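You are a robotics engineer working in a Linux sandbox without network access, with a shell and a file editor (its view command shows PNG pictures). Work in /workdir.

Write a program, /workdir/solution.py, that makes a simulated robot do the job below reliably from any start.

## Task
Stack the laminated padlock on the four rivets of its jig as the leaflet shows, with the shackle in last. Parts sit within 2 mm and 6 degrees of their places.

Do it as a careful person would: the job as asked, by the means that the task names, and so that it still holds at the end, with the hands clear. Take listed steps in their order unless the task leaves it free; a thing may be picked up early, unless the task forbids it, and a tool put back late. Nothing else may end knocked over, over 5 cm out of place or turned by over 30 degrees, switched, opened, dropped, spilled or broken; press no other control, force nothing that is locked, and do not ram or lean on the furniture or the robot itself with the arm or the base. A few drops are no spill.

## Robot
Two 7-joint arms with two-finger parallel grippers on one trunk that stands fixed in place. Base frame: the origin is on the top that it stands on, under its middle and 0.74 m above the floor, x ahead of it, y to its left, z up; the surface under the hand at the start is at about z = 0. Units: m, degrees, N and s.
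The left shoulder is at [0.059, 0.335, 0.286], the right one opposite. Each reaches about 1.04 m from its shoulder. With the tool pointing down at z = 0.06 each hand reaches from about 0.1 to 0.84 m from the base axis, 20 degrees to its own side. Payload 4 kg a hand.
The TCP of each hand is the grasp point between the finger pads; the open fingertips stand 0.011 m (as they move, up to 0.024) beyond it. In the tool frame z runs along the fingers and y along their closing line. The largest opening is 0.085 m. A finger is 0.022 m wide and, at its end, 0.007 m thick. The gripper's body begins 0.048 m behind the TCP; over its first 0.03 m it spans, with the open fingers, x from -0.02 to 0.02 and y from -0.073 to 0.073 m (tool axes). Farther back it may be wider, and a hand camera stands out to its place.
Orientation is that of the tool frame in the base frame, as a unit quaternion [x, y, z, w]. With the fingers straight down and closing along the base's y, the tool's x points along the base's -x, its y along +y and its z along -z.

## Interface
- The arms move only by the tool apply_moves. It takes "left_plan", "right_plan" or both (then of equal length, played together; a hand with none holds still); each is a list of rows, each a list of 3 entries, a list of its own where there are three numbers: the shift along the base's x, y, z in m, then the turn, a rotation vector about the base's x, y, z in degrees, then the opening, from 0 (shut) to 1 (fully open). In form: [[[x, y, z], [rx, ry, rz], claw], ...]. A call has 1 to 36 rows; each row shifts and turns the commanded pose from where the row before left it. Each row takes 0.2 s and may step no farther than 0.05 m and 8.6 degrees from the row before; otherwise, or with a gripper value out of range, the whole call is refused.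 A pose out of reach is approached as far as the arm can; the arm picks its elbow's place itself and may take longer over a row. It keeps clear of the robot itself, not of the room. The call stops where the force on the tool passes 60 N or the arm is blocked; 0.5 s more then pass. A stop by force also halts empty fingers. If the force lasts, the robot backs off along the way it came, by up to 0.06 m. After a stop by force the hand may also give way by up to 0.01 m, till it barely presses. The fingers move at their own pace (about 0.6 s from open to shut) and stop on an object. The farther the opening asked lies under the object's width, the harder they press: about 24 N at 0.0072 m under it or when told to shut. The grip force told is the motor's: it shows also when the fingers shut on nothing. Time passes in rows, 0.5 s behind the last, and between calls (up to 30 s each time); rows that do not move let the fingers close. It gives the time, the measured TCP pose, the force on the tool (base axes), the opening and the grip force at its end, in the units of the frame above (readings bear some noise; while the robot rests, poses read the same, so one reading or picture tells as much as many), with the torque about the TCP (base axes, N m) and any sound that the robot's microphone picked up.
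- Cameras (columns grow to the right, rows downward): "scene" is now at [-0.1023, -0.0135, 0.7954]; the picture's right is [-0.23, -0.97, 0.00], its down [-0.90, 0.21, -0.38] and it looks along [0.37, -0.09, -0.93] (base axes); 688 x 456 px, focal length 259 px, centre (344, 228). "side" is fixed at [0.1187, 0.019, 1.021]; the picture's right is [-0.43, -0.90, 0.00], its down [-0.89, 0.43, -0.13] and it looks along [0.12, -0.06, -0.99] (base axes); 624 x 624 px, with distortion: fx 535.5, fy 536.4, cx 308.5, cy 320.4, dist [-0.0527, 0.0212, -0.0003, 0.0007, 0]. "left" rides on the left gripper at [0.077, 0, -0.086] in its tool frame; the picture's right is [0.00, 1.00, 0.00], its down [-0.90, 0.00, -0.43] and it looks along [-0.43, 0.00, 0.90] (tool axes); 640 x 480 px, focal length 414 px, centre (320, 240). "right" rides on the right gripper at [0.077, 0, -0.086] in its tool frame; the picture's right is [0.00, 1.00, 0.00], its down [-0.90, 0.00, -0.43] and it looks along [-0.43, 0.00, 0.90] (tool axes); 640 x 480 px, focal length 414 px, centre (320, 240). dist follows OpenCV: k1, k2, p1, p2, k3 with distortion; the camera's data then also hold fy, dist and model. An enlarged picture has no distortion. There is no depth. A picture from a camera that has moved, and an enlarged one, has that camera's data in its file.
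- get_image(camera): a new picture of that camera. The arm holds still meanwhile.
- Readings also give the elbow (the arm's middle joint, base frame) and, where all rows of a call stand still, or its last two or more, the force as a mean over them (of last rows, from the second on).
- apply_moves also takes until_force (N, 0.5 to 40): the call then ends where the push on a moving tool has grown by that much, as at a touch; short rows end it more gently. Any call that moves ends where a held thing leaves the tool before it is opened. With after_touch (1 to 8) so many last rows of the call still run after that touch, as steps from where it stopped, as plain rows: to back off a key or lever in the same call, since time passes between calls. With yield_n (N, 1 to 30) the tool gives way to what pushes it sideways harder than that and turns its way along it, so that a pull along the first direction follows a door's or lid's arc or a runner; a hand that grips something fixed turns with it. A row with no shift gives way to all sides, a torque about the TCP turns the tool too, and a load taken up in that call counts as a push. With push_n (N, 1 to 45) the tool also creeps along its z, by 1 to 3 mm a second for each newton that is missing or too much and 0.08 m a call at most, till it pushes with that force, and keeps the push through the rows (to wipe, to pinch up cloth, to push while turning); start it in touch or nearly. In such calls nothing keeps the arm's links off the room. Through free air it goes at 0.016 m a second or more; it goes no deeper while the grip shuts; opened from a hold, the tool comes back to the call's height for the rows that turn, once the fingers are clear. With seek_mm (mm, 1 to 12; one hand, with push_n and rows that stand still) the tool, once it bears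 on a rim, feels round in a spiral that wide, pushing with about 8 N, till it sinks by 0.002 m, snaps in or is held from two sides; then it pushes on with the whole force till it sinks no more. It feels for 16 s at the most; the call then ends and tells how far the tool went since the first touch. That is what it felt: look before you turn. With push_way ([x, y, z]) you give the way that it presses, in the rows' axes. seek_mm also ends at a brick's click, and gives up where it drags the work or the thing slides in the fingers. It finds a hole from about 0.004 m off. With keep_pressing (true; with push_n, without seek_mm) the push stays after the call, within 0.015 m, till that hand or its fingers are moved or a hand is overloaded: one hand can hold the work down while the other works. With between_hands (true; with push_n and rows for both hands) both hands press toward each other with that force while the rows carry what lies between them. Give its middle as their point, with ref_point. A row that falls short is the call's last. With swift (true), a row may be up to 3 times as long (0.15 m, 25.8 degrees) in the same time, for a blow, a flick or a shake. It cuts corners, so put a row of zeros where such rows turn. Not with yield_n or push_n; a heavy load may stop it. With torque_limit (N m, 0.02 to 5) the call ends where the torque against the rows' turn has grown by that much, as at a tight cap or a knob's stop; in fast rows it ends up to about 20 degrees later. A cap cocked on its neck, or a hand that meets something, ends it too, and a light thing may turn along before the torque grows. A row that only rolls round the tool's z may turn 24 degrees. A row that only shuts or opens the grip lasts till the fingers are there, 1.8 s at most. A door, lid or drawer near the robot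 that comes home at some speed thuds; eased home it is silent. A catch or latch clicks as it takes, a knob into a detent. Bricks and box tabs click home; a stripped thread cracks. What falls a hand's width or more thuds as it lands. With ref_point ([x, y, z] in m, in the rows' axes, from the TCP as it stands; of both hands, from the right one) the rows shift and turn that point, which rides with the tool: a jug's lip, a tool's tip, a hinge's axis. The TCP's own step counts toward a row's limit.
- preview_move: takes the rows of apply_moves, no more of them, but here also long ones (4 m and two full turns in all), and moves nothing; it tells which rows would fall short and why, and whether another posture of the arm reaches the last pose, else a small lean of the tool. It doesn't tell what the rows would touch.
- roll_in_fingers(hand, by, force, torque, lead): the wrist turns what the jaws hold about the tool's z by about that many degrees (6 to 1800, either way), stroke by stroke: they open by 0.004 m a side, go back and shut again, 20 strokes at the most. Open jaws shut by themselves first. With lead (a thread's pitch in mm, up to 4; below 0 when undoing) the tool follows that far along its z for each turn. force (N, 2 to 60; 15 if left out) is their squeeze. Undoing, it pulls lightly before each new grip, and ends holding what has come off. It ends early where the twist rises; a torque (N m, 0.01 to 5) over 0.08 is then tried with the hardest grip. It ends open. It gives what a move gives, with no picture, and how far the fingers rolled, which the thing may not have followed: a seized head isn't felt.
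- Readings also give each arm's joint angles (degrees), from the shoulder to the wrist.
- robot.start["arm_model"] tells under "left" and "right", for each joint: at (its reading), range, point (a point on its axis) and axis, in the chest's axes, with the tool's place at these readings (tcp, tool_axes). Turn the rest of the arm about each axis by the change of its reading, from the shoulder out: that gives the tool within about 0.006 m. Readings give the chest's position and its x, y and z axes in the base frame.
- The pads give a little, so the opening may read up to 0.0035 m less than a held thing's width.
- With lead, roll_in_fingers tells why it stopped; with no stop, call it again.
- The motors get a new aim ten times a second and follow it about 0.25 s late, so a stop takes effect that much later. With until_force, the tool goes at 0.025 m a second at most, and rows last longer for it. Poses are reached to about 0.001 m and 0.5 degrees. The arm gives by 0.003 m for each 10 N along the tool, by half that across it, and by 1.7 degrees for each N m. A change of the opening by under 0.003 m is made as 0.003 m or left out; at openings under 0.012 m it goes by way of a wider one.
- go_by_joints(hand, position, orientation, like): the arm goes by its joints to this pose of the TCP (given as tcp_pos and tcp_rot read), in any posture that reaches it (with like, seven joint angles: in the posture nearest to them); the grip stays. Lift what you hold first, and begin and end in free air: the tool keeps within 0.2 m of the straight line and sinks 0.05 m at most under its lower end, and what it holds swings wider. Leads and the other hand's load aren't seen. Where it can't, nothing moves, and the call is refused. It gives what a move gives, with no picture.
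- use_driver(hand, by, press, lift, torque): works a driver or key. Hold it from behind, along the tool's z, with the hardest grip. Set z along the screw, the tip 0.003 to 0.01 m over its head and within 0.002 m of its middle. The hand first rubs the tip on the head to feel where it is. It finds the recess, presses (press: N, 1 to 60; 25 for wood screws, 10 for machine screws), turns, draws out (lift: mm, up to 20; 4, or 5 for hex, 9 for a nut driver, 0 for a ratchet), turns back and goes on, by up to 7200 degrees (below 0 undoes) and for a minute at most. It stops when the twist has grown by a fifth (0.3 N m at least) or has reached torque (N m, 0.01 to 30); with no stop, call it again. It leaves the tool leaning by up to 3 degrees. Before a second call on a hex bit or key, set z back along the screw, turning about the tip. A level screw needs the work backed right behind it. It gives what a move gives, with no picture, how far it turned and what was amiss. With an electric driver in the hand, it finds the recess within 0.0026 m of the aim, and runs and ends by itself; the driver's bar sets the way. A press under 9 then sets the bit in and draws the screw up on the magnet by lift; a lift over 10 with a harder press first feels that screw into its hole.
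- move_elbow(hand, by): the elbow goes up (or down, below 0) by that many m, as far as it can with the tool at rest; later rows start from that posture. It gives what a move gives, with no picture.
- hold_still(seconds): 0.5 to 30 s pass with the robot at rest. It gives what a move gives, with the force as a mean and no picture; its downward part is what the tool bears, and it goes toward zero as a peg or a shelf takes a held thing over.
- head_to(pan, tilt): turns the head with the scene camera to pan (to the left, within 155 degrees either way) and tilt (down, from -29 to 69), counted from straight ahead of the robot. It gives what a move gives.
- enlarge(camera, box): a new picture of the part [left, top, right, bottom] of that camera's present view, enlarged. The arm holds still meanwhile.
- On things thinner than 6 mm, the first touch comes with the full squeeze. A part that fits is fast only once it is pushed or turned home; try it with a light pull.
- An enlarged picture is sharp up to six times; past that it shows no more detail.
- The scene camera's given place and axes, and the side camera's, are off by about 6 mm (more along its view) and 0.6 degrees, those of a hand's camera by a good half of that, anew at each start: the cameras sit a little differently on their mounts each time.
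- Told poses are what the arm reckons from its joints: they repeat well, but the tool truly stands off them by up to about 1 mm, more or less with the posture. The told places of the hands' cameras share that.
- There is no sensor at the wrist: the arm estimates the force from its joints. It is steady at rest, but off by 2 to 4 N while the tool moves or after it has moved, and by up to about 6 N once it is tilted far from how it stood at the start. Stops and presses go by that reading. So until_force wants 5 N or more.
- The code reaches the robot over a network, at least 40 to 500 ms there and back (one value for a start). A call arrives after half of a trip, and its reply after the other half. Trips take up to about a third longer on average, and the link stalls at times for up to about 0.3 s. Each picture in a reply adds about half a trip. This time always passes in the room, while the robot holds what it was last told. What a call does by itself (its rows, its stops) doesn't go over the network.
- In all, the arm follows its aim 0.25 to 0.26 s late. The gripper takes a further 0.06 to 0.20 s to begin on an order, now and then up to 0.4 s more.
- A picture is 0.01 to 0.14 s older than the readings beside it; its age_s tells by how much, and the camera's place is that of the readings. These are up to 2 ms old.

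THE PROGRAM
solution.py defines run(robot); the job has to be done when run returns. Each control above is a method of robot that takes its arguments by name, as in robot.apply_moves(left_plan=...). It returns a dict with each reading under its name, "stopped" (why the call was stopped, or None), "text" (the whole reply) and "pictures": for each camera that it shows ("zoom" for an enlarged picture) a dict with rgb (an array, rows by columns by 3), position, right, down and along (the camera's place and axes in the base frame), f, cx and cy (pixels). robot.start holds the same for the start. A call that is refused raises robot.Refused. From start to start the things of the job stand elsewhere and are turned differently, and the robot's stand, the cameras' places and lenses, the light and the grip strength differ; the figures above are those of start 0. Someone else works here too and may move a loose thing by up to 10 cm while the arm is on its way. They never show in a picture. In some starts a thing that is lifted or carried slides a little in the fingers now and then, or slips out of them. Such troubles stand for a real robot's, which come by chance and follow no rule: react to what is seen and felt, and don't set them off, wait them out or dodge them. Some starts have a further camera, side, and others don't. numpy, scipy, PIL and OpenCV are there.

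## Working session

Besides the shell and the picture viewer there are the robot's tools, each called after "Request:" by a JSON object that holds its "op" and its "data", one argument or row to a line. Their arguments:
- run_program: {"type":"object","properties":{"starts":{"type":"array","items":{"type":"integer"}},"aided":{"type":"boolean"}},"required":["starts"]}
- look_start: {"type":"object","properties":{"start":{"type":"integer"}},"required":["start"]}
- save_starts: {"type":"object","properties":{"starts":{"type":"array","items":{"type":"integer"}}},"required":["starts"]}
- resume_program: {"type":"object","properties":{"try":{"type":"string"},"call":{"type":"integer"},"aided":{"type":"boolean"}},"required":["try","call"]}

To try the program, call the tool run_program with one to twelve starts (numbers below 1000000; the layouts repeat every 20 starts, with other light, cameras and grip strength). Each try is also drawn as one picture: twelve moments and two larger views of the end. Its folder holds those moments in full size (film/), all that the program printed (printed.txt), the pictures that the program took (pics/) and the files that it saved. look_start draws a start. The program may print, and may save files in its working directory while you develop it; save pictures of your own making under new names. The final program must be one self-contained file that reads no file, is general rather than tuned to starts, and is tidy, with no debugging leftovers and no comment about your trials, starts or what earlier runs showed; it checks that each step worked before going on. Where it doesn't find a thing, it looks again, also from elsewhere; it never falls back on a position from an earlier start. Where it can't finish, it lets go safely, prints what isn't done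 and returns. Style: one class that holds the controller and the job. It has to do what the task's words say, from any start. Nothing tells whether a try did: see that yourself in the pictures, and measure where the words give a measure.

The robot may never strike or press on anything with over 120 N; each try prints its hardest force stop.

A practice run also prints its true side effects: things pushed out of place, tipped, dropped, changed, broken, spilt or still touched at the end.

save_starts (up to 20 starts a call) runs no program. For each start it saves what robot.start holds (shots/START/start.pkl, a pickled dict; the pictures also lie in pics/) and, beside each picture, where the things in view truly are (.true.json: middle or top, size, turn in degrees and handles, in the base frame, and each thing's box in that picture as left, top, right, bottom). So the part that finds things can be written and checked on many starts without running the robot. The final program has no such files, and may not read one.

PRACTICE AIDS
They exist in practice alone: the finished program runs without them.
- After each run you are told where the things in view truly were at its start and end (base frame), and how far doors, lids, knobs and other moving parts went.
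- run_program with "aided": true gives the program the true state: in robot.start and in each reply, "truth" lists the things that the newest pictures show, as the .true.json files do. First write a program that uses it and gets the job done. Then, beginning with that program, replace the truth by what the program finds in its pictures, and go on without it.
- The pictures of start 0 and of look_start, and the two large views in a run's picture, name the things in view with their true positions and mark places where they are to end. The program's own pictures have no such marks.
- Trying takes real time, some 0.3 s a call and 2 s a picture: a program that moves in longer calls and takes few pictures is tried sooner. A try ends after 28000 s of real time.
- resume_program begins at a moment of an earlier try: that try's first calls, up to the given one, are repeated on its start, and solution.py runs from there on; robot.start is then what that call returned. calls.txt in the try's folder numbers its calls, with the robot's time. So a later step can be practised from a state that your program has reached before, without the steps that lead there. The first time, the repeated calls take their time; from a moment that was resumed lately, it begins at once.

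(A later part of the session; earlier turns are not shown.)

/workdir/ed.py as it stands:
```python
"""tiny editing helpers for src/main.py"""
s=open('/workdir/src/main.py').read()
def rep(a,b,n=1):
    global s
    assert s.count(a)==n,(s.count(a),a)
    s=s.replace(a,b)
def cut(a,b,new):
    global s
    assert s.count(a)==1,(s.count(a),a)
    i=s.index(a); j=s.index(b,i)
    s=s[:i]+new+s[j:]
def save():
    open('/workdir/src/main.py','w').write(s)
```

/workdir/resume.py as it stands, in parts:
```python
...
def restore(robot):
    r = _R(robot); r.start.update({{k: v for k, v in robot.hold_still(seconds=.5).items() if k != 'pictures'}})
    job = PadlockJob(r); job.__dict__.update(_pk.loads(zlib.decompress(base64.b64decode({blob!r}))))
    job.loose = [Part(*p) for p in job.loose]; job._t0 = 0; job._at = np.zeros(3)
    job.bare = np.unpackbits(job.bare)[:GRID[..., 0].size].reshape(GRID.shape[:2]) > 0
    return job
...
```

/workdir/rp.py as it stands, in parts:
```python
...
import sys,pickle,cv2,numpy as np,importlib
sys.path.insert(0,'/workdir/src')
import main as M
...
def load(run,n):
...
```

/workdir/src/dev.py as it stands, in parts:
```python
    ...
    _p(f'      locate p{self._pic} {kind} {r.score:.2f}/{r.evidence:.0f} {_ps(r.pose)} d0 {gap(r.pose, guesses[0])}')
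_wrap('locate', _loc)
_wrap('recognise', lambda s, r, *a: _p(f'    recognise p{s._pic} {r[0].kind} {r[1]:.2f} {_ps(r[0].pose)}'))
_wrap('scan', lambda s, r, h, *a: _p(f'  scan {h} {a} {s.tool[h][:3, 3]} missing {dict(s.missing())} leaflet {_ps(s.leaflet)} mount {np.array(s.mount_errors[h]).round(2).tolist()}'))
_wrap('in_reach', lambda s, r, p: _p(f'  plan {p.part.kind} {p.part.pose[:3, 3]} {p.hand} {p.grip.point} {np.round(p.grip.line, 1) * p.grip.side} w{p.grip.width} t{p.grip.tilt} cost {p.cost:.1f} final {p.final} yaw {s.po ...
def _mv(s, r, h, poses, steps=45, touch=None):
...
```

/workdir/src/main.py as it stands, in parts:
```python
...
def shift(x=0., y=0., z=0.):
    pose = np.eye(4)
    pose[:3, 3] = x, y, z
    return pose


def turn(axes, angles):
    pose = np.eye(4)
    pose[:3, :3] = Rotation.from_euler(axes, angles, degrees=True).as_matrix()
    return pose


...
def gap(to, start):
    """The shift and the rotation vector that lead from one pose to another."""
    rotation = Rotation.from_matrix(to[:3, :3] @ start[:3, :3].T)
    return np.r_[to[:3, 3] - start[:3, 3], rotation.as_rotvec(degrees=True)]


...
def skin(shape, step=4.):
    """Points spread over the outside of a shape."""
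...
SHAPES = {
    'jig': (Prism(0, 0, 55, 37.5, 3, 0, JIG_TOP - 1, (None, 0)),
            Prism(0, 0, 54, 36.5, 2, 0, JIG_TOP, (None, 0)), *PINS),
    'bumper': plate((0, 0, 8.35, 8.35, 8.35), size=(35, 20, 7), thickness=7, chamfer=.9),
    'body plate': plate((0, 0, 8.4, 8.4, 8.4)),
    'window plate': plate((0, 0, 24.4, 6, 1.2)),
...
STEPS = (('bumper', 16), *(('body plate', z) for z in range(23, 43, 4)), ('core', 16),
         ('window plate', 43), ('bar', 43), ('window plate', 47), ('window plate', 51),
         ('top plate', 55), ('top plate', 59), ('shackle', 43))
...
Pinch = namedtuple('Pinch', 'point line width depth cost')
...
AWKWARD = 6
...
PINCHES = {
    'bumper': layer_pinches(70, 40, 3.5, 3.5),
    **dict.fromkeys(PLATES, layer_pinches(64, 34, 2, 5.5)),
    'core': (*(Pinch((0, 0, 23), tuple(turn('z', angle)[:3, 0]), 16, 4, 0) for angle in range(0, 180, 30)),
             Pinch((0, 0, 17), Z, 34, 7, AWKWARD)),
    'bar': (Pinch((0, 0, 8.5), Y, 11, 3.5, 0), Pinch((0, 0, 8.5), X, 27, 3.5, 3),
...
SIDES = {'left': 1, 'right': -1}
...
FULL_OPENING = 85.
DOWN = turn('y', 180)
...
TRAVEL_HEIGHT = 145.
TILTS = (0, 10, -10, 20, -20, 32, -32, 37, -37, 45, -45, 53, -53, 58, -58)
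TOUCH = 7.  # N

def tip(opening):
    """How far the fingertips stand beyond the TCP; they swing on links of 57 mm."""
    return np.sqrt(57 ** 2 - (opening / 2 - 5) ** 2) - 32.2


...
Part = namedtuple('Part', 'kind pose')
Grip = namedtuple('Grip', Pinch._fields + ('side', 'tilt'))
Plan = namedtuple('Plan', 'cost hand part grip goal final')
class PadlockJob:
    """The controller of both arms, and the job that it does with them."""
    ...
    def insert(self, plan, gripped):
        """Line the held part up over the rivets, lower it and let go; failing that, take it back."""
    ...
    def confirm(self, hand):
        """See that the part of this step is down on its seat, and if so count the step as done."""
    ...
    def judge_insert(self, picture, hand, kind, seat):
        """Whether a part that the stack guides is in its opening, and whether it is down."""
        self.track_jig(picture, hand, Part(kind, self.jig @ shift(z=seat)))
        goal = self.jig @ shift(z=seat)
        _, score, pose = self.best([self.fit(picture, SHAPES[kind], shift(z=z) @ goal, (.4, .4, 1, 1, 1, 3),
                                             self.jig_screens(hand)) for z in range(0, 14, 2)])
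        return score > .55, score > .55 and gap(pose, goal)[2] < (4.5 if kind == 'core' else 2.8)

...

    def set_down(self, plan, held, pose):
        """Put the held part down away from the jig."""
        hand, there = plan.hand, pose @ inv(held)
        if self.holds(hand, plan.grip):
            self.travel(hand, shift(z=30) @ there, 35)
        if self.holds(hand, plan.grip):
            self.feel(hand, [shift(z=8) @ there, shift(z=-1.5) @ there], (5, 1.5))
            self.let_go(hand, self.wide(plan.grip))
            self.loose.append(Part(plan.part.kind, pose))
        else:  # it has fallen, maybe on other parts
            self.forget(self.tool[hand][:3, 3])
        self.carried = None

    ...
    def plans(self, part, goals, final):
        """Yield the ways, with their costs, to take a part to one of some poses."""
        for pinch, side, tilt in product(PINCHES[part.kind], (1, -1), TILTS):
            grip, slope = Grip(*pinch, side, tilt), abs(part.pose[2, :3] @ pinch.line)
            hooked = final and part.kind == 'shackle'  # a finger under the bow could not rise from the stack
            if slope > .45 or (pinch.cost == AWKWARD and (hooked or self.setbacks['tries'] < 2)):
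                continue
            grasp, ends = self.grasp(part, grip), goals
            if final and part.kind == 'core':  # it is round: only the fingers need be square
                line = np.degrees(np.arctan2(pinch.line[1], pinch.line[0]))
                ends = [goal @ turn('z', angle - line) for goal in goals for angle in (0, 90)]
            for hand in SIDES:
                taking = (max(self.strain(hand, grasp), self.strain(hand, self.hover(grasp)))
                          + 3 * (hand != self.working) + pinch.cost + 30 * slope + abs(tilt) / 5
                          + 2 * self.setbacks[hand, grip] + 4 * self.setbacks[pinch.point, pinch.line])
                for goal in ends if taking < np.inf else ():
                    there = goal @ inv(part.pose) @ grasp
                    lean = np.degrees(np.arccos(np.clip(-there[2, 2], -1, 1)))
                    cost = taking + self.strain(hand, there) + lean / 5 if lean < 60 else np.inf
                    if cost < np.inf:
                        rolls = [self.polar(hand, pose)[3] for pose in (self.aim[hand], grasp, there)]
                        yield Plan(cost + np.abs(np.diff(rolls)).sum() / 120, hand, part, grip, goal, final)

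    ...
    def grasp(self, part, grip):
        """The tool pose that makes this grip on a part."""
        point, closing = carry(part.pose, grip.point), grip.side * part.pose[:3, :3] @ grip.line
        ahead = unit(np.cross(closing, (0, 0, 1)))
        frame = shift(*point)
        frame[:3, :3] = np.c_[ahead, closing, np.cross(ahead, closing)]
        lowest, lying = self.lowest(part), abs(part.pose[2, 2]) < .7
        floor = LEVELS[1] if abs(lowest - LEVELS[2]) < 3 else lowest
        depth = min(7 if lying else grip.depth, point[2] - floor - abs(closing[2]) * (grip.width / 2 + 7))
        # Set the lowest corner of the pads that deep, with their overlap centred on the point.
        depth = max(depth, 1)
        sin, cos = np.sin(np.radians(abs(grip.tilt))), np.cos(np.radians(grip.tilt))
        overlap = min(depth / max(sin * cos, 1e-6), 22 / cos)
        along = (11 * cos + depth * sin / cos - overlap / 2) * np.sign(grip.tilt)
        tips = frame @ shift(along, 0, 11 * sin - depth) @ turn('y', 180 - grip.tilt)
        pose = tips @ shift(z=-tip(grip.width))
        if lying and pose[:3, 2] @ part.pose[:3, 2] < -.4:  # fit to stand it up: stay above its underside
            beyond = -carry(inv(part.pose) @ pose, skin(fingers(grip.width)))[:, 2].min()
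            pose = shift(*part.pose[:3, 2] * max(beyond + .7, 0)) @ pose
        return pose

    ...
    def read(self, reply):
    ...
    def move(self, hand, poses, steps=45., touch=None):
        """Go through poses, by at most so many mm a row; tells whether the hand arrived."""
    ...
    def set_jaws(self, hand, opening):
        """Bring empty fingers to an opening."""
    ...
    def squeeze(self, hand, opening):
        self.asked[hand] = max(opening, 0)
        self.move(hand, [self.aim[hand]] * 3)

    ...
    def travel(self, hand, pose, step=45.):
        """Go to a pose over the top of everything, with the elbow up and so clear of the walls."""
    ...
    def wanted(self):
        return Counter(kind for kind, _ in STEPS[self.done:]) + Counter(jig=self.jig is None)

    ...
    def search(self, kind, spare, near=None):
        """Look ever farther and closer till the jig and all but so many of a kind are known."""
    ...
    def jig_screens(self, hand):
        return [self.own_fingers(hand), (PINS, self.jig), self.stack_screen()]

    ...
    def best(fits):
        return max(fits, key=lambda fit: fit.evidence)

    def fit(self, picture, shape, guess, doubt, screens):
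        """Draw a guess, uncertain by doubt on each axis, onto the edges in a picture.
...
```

```bash
cd /workdir && cat > /tmp/e.py <<'EOF'
import sys; sys.path.insert(0,'/workdir')
from ed import *
cut("""        _, score, pose = self.best([self.fit(picture, SHAPES[kind], shift(z=z) @ goal, (.4""", """    def set_down(self""",
'''        guesses = [shift(z=z) @ goal for z in range(0, 14, 2)]
        if kind == 'shackle':  # it can also jam aslant
            guesses += [goal @ shift(z=6) @ turn('x', lean) @ shift(z=-6) for lean in (-6, -4, 4, 6)]
        _, score, pose = self.best([self.fit(picture, SHAPES[kind], guess, (.4, .4, 1, 1, 1, 3),
                                             self.jig_screens(hand)) for guess in guesses])
        error = gap(pose, goal)
        down = error[2] < (4.5 if kind == 'core' else 2.8) and (kind != 'shackle' or norm(error[3:5]) < 3)
        return score > .5, score > .55 and down

    def tamp(self, hand, kind, seat):
        """Press a proud part down with the shut fingertips; the shackle is pinched upright for it."""
        pinched = kind == 'shackle'
        height = seat + skin(SHAPES[kind])[:, 2].max() + tip(0) - 12 * pinched
        pose = min((self.jig @ shift(z=height) @ turn('z', yaw + 90 * pinched) @ DOWN for yaw in (90, -90)),
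                   key=partial(self.strain, hand))
        if self.travel(hand, shift(z=40) @ pose):
            self.set_jaws(hand, 30 * pinched)
            self.move(hand, [shift(z=18) @ pose, shift(z=-2) @ pose], (5, 1.5), 2 * TOUCH)
            if pinched:
                self.squeeze(hand, 0)
                self.move(hand, [shift(z=-5) @ pose], 1.5, 2 * TOUCH)
                self.set_jaws(hand, 30)
            self.move(hand, [shift(z=60) @ pose], 10)
            self.set_jaws(hand, FULL_OPENING)

''')
rep("Grip = namedtuple('Grip', Pinch._fields + ('side', 'tilt'))", "Grip = namedtuple('Grip', Pinch._fields + ('side', 'tilt', 'slide'))")
rep("""TILTS = (0, 10, -10, 20, -20, 32, -32, 37, -37, 45, -45, 53, -53, 58, -58)
""", """# How the fingers may stand to a pinch: tilted about the closing line, or slid sideways.
STANCES = (*((tilt, 0) for tilt in (0, 10, -10, 20, -20, 32, -32, 37, -37, 45, -45, 53, -53, 58, -58)),
           (0, 6), (0, -6))
""")
cut("""        for pinch, side, tilt in product(PINCHES""", """            grasp, ends = self.grasp(part, grip), goals""",
"""        hooks = final and part.kind == 'shackle'  # a finger under the bow could not rise from the stack
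        for pinch, side, (tilt, slide) in product(PINCHES[part.kind], (1, -1), STANCES):
            grip, slope = Grip(*pinch, side, tilt, slide), abs(part.pose[2, :3] @ pinch.line)
            if slope > .45 or ((pinch.cost == AWKWARD or slide) and (hooks or self.setbacks['tries'] < 2)):
                continue
""")
rep("+ pinch.cost + 30 * slope + abs(tilt) / 5\n", "+ pinch.cost + 30 * slope\n                          + abs(tilt) / 5 + abs(slide) / 2\n")
rep("tips = frame @ shift(along, 0, 11 * sin - depth)", "tips = frame @ shift(along + grip.slide, 0, 11 * sin - depth)")
save()
EOF
python3 /tmp/e.py && sed -i 's/ t{p.grip.tilt} cost/ t{p.grip.tilt} s{p.grip.slide} cost/' src/dev.py && cat > seat_test.py <<'EOF'
from rp import *
import glob,re
out=[]
for t in sorted(glob.glob('runs/02[2-9]_*/trace.txt')+glob.glob('runs/03[0-9]_*/trace.txt')):
    run=t[:-10]; txt=open(t).read()
    if 'ADD top plate 59 True' not in txt: continue
    tail=txt[txt.index('ADD top plate 59 True'):]
    ns=[int(re.findall(r' p(\d+) ',tail[:m.start()])[-1]) for m in re.finditer('  confirm ',tail) if re.findall(r' p(\d+) ',tail[:m.start()])]
    for n in ns[:3]:
        try: job,pic,d=load(run,n)
        except Exception as e: continue
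        keep=[]; b=job.best; job.best=lambda f:(keep.append(b(f)),keep[-1])[1]
        r=job.judge_insert(pic,d['hand'],'shackle',43); e=gap(keep[-1].pose,job.jig@shift(z=43))
        out.append(f'{run[5:8]}/{run[14:]}:{"" if r[1] else "!!"}{keep[-1].score:.2f} z{e[2]:.1f} l{norm(e[3:5]):.1f}')
print(' | '.join(out))
EOF
python3 seat_test.py 2>&1 | tail -5
```

```text
023/12:0.80 z0.3 l0.4 | 023/17:0.84 z-0.2 l0.2 | 023/19:0.79 z-0.1 l0.1 | 023/20:0.75 z-0.7 l0.3 | 023/21:0.78 z-0.1 l0.1 | 023/6:0.78 z-0.2 l0.3 | 025/102:0.74 z-0.1 l0.3 | 025/103:0.84 z-0.2 l0.3 | 025/104:0.77 z0.1 l0.4 | 025/105:0.79 z0.1 l0.1 | 025/107:0.80 z-0.2 l0.3 | 025/108:0.80 z-0.0 l0.2 | 025/109:0.80 z-0.0 l0.5 | 025/110:0.82 z-0.7 l0.2 | 025/111:0.83 z0.0 l0.4 | 025/113:0.81 z-0.3 l0.2 | 025/114:0.81 z0.2 l0.1 | 025/115:0.77 z-0.2 l0.3 | 026/203:0.75 z-1.1 l0.1 | 026/204:0.85 z-0.1 l0.3 | 026/206:0.81 z-0.5 l0.2 | 027/200:0.84 z-0.6 l0.2 | 027/201:0.80 z-0.4 l0.2 | 027/202:0.82 z-0.3 l0.2 | 027/203:0.70 z-0.8 l0.2 | 027/205:0.80 z-0.4 l0.3 | 027/207:0.77 z-0.2 l0.3 | 028/303:0.80 z-1.1 l0.1 | 028/306:0.85 z-0.0 l0.2 | 028/307:0.80 z-0.1 l0.1 | 029/300:0.79 z-0.3 l0.2 | 029/301:0.79 z0.2 l0.3 | 029/302:0.83 z-0.8 l0.2 | 029/304:0.79 z0.3 l0.3 | 029/305:0.82 z-0.5 l0.2 | 029/308:0.83 z0.0 l0.3 | 030/209:0.83 z-0.7 l0.4 | 030/210:!!0.75 z-0.3 l4.0 | 030/211:0.87 z-0.7 l0.2 | 030/213:0.77 z-0.8 l0.4 | 030/214:0.87 z-0.5 l0.1 | 032/213:0.79 z-0.4 l0.2 | 033/403:0.82 z-0.2 l0.3 | 033/406:0.80 z-0.1 l0.1 | 033/412:0.78 z-0.1 l0.1 | 033/413:0.79 z-0.1 l0.5 | 033/414:0.81 z-0.1 l0.4 | 033/415:0.82 z-0.6 l0.1 | 033/416:0.81 z-0.3 l0.1 | 033/417:0.84 z-0.1 l0.4 | 033/418:0.87 z-0.1 l0.2 | 033/419:0.80 z-1.0 l0.4 | 034/210:!!0.13 z-0.2 l6.4 | 034/210:!!0.09 z0.1 l3.6 | 034/210:!!0.09 z0.0 l5.9 | 034/212:!!0.78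 z0.0 l4.7 | 034/212:!!0.74 z-1.0 l4.7 | 034/212:!!0.73 z0.2 l6.0 | 034/215:0.75 z-1.3 l0.0 | 034/216:!!0.83 z-0.4 l6.4
```

```bash
cd /workdir && cp src/main.py src/main_ctx7c.py && cat > exp_confirm.py <<'EOF'
def run(robot):
    job = restore(robot)
    job.read(job.robot.start)
    PadlockJob.set_out = lambda job: print(job.confirm(job.working), job.done)
    job.run()
EOF
cat > exp_search.py <<'EOF'
def run(robot):
    job = restore(robot)
    job.read(job.robot.start); job.setbacks['tries'] = 1
    kind = STEPS[job.done][0]
    PadlockJob.set_out = lambda job: job.search(kind, job.wanted()[kind] - 1, job.tool[job.working][:3, 3])
    job.run()
EOF
python3 resume.py runs/034_start216 80 exp_confirm.py
```

```text
272 498.1 s enlarge
```

Request:
{"op": "resume_program", "data": {
  "try": "runs/034_start216",
  "call": 272,
  "aided": true
}}

```text
start 216: the program ran to its end; ended at 526 s after 15 calls; force stops 0; side effects: none; picture: runs/036_start216/film.png
truly, at the start (base frame, m): blue bumper middle [0.187, -0.213, 0.021], turned -88.0 degrees; silver body plate middle [0.183, 0.104, 0.019], turned -95.0 degrees; silver body plate middle [0.335, 0.185, 0.019], turned -95.0 degrees; silver body plate middle [0.2, 0.291, 0.019], turned -95.0 degrees; silver body plate middle [0.254, 0.098, 0.019], turned -95.0 degrees; silver body plate middle [0.263, 0.191, 0.019], turned -95.0 degrees; black window plate middle [0.326, 0.091, 0.019], turned -95.0 degrees; black window plate middle [0.272, 0.285, 0.019], turned -95.0 degrees; black window plate middle [0.259, -0.21, 0.019], turned -88.0 degrees; gold top plate middle [0.191, 0.198, 0.019], turned -95.0 degrees; gold top plate middle [0.343, 0.278, 0.019], turned -95.0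 degrees; brass lock core middle [0.37, -0.188, 0.026], turned 151.0 degrees; red locking bar middle [0.263, -0.298, 0.015], turned -88.0 degrees; loose shackle middle [0.333, -0.243, 0.045], turned -88.0 degrees; laminated padlock leaflet middle [0.514, -0.046, 0.133], turned -89.0 degrees; rivet jig middle [0.285, -0.03, 0.034], turned -90.0 degrees
truly, at the end (base frame, m): blue bumper middle [0.285, -0.03, 0.02], turned -90.0 degrees; silver body plate middle [0.285, -0.03, 0.037], turned -90.0 degrees; silver body plate middle [0.285, -0.029, 0.025], turned -90.0 degrees; silver body plate middle [0.285, -0.03, 0.033], turned -90.0 degrees; silver body plate middle [0.285, -0.03, 0.029], turned -90.0 degrees; silver body plate middle [0.285, -0.029, 0.041], turned -90.0 degrees; black window plate middle [0.285, -0.029, 0.053], turned -91.0 degrees; black window plate middle [0.285, -0.029, 0.045], turned -91.0 degrees; black window plate middle [0.285, -0.029, 0.049], turned -91.0 degrees; gold top plate middle [0.285, -0.029, 0.057], turned -91.0 degrees; gold top plate middle [0.285, -0.029, 0.061], turned -91.0 degrees; brass lock core middle [0.285, -0.029, 0.033], turned 165.0 degrees; red locking bar middle [0.285, -0.029, 0.049], turned -91.0 degrees; loose shackle middle [0.285, -0.029, 0.079], turned -91.0 degrees; padlock parts board middle [0.261, -0.246, 0.012], turned -88.0 degrees; plate board middle [0.263, 0.191, 0.009], turned -95.0 degrees
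True 14
The padlock is stacked.
```

```bash
cd /workdir && cat src/main.py src/dev.py > solution.py && cat >> solution.py <<'EOF'

class _R:
    def __init__(self, robot):
        self._robot = robot; self.Refused = robot.Refused; self.start = dict(robot.start)
        self.start['pictures'] = {h: robot.get_image(camera=h)['pictures'][h] for h in SIDES}
        self.start.update({k: v for k, v in robot.hold_still(seconds=.5).items() if k != 'pictures'})
    def __getattr__(self, k): return getattr(self._robot, k)
def run(robot):
    job = PadlockJob(_R(robot)); job.done = 13; job._t0 = 0; job._at = np.zeros(3); job.run()
EOF
python3 -m py_compile solution.py
```

```text
(no output)
```

Request:
{"op": "resume_program", "data": {
  "try": "runs/035_start420",
  "call": 228
}}

```text
start 420: the program crashed; ended at 450 s after 12 calls; force stops 0; side effects: none; picture: runs/037_start420/film.png
truly, at the start (base frame, m): blue bumper middle [0.244, -0.286, 0.021], turned -80.0 degrees; silver body plate middle [0.223, 0.083, 0.019], turned -95.0 degrees; silver body plate middle [0.375, 0.165, 0.019], turned -95.0 degrees; silver body plate middle [0.239, 0.271, 0.019], turned -95.0 degrees; silver body plate middle [0.295, 0.077, 0.019], turned -95.0 degrees; silver body plate middle [0.303, 0.171, 0.019], turned -95.0 degrees; black window plate middle [0.367, 0.071, 0.019], turned -95.0 degrees; black window plate middle [0.311, 0.265, 0.019], turned -95.0 degrees; black window plate middle [0.315, -0.274, 0.019], turned -80.0 degrees; gold top plate middle [0.231, 0.177, 0.019], turned -95.0 degrees; gold top plate middle [0.383, 0.258, 0.019], turned -95.0 degrees; brass lock core middle [0.229, -0.159, 0.017], turned 17.0 degrees; red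 locking bar middle [0.351, -0.331, 0.015], turned 85.0 degrees; loose shackle middle [0.392, -0.297, 0.045], turned -80.0 degrees; plate board middle [0.303, 0.171, 0.009], turned -95.0 degrees; laminated padlock leaflet middle [0.569, -0.091, 0.133], turned -90.0 degrees
truly, at the end (base frame, m): blue bumper middle [0.336, -0.08, 0.02], turned -90.0 degrees; silver body plate middle [0.336, -0.08, 0.037], turned -90.0 degrees; silver body plate middle [0.336, -0.08, 0.025], turned -89.0 degrees; silver body plate middle [0.336, -0.08, 0.033], turned -90.0 degrees; silver body plate middle [0.336, -0.08, 0.029], turned -89.0 degrees; silver body plate middle [0.336, -0.08, 0.041], turned -90.0 degrees; black window plate middle [0.336, -0.08, 0.045], turned -90.0 degrees; black window plate middle [0.336, -0.08, 0.049], turned -90.0 degrees; black window plate middle [0.336, -0.081, 0.053], turned -89.0 degrees; gold top plate middle [0.336, -0.081, 0.061], turned -89.0 degrees; gold top plate middle [0.336, -0.08, 0.057], turned -89.0 degrees; brass lock core middle [0.336, -0.08, 0.033], turned 12.0 degrees; red locking bar middle [0.336, -0.079, 0.049], turned 90.0 degrees; loose shackle middle [0.38, -0.055, 0.014], turned 20.0 degrees; padlock parts board middle [0.321, -0.309, 0.012], turned -80.0 degrees; plate board middle [0.303, 0.171, 0.009], turned -95.0 degrees
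Traceback (most recent call last):
  File "solution.py", line 1554, in run
    job = PadlockJob(_R(robot)); job.done = 13; job._t0 = 0; job._at = np.zeros(3); job.run()
                                                                                    ~~~~~~~^^
  File "solution.py", line 388, in run
    self.set_out()
    ~~~~~~~~~~~~^^
  File "solution.py", line 408, in set_out
    self.scan_from(hand, x, y * SIDES[hand], height)
    ~~~~~~~~~~~~~~^^^^^^^^^^^^^^^^^^^^^^^^^^^^^^^^^^
  File "solution.py", line 1044, in scan_from
    self.scan(hand, sought)
    ~~~~~~~~~^^^^^^^^^^^^^^
  File "solution.py", line 1473, in g
    r = f(self, *a, **k); after(self, r, *a, **k); return r
  File "solution.py", line 1060, in scan
    failures += not self.identify(hand, look, guesses)
                    ~~~~~~~~~~~~~^^^^^^^^^^^^^^^^^^^^^
  File "solution.py", line 1164, in identify
    part, score = self.recognise(self.look(hand, cloud, 14), look.kinds, guesses, [])
                  ~~~~~~~~~~~~~~^^^^^^^^^^^^^^^^^^^^^^^^^^^^^^^^^^^^^^^^^^^^^^^^^^^^^
  File "solution.py", line 1516, in _rec2
    d['rec'] = dict(kinds=kinds, guesses=guesses, screens=d['calls'][0]['screens'])
                                                          ~~~~~~~~~~^^^
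IndexError: list index out of range
```

```bash
cd /workdir && sed -i "s/^_wrap('locate', _loc)/_wrap('matches', lambda s, r, *a: _loc(s, s.best(r), *a))/" src/dev.py && sed -n '/^class _R:/,$p' solution.py > exp_fresh13.py && (cat src/main.py src/dev.py; echo; cat exp_fresh13.py) > solution.py && python3 -m py_compile solution.py
```

```text
(no output)
```

Request:
{"op": "resume_program", "data": {
  "try": "runs/035_start420",
  "call": 228
}}

```text
start 420: the program ran to its end; ended at 626 s after 102 calls; force stops 0; side effects: none; picture: runs/038_start420/film.png
truly, at the start (base frame, m): blue bumper middle [0.244, -0.286, 0.021], turned -80.0 degrees; silver body plate middle [0.223, 0.083, 0.019], turned -95.0 degrees; silver body plate middle [0.375, 0.165, 0.019], turned -95.0 degrees; silver body plate middle [0.239, 0.271, 0.019], turned -95.0 degrees; silver body plate middle [0.295, 0.077, 0.019], turned -95.0 degrees; silver body plate middle [0.303, 0.171, 0.019], turned -95.0 degrees; black window plate middle [0.367, 0.071, 0.019], turned -95.0 degrees; black window plate middle [0.311, 0.265, 0.019], turned -95.0 degrees; black window plate middle [0.315, -0.274, 0.019], turned -80.0 degrees; gold top plate middle [0.231, 0.177, 0.019], turned -95.0 degrees; gold top plate middle [0.383, 0.258, 0.019], turned -95.0 degrees; brass lock core middle [0.229, -0.159, 0.017], turned 17.0 degrees; red locking bar middle [0.351, -0.331, 0.015], turned 85.0 degrees; loose shackle middle [0.392, -0.297, 0.045], turned -80.0 degrees; plate board middle [0.303, 0.171, 0.009], turned -95.0 degrees; laminated padlock leaflet middle [0.569, -0.091, 0.133], turned -90.0 degrees
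truly, at the end (base frame, m): blue bumper middle [0.336, -0.08, 0.02], turned -89.0 degrees; silver body plate middle [0.336, -0.08, 0.037], turned -89.0 degrees; silver body plate middle [0.336, -0.08, 0.025], turned -89.0 degrees; silver body plate middle [0.336, -0.08, 0.033], turned -89.0 degrees; silver body plate middle [0.336, -0.08, 0.029], turned -89.0 degrees; silver body plate middle [0.336, -0.08, 0.041], turned -89.0 degrees; black window plate middle [0.336, -0.08, 0.045], turned -90.0 degrees; black window plate middle [0.336, -0.08, 0.049], turned -90.0 degrees; black window plate middle [0.336, -0.08, 0.053], turned -90.0 degrees; gold top plate middle [0.336, -0.08, 0.061], turned -89.0 degrees; gold top plate middle [0.336, -0.08, 0.057], turned -89.0 degrees; red locking bar middle [0.336, -0.08, 0.049], turned 90.0 degrees; loose shackle middle [0.336, -0.08, 0.079], turned -89.0 degrees; padlock parts board middle [0.321, -0.309, 0.012], turned -80.0 degrees; plate board middle [0.303, 0.171, 0.009], turned -95.0 degrees
retry shackle 43; retry shackle 43; retry shackle 43; retry shackle 43; retry shackle 43; retry shackle 43; retry shackle 43; The padlock is stacked.
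```

```bash
cd /workdir && ls && ls runs | tail -20 && wc -l src/main.py && cat resume.py && cat exp_search.py
```

```text
__pycache__
aided0.py
base0.py
conf_test.py
dims.json
dims_new.json
dump.py
ed.py
exp.py
exp_bias.py
exp_confirm.py
exp_fresh13.py
exp_search.py
exp_seek.py
explib.py
held_test.py
lean_test.py
low_stats.py
meas.py
mk.sh
mont.py
pics
plan_test.py
rec_test.py
recshow.py
rect0.py
resume.py
rp.py
runs
seat_test.py
sh_test.py
shots
slides.py
solution.py
spot_test.py
src
start0
t1.py
t2.py
t3.py
t4.py
tr.sh
trace.txt
truth.py
033_start403
033_start406
033_start412
033_start413
033_start414
033_start415
033_start416
033_start417
033_start418
033_start419
034_start210
034_start212
034_start213
034_start215
034_start216
034_start219
035_start420
036_start216
037_start420
038_start420
1459 src/main.py
"""python3 resume.py run pic exp.py -> builds solution.py that restores the state at that picture; prints the call"""
import sys,pickle,base64,zlib,glob,re
sys.path.insert(0,'src')
run,n=sys.argv[1],int(sys.argv[2])
d=pickle.load(open(f'{run}/p{n:03d}.pkl','rb')); st=d['state']
for k in range(n,0,-1):
    s=pickle.load(open(f'{run}/p{k:03d}.pkl','rb'))['state']
    if 'bare' in s: st['bare']=s['bare']; break
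blob=base64.b64encode(zlib.compress(pickle.dumps(st))).decode()
calls=[l for l in open(run+'/calls.txt') if re.search('get_image|enlarge',l)]
print(calls[n-1][:100])
src=open('src/main.py').read()+open('src/dev.py').read()+f'''

import base64, zlib
class _R:
    def __init__(self, robot):
        self._robot = robot; self.Refused = robot.Refused; self.start = dict(robot.start)
        self.start['pictures'] = {{h: robot.get_image(camera=h)['pictures'][h] for h in SIDES}}
    def __getattr__(self, k): return getattr(self._robot, k)
def restore(robot):
    r = _R(robot); r.start.update({{k: v for k, v in robot.hold_still(seconds=.5).items() if k != 'pictures'}})
    job = PadlockJob(r); job.__dict__.update(_pk.loads(zlib.decompress(base64.b64decode({blob!r}))))
    job.loose = [Part(*p) for p in job.loose]; job._t0 = 0; job._at = np.zeros(3)
    job.bare = np.unpackbits(job.bare)[:GRID[..., 0].size].reshape(GRID.shape[:2]) > 0
    return job
'''+open(sys.argv[3]).read()
open('solution.py','w').write(src); compile(src,'s','exec')
def run(robot):
    job = restore(robot)
    job.read(job.robot.start); job.setbacks['tries'] = 1
    kind = STEPS[job.done][0]
    PadlockJob.set_out = lambda job: job.search(kind, job.wanted()[kind] - 1, job.tool[job.working][:3, 3])
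    job.run()
```

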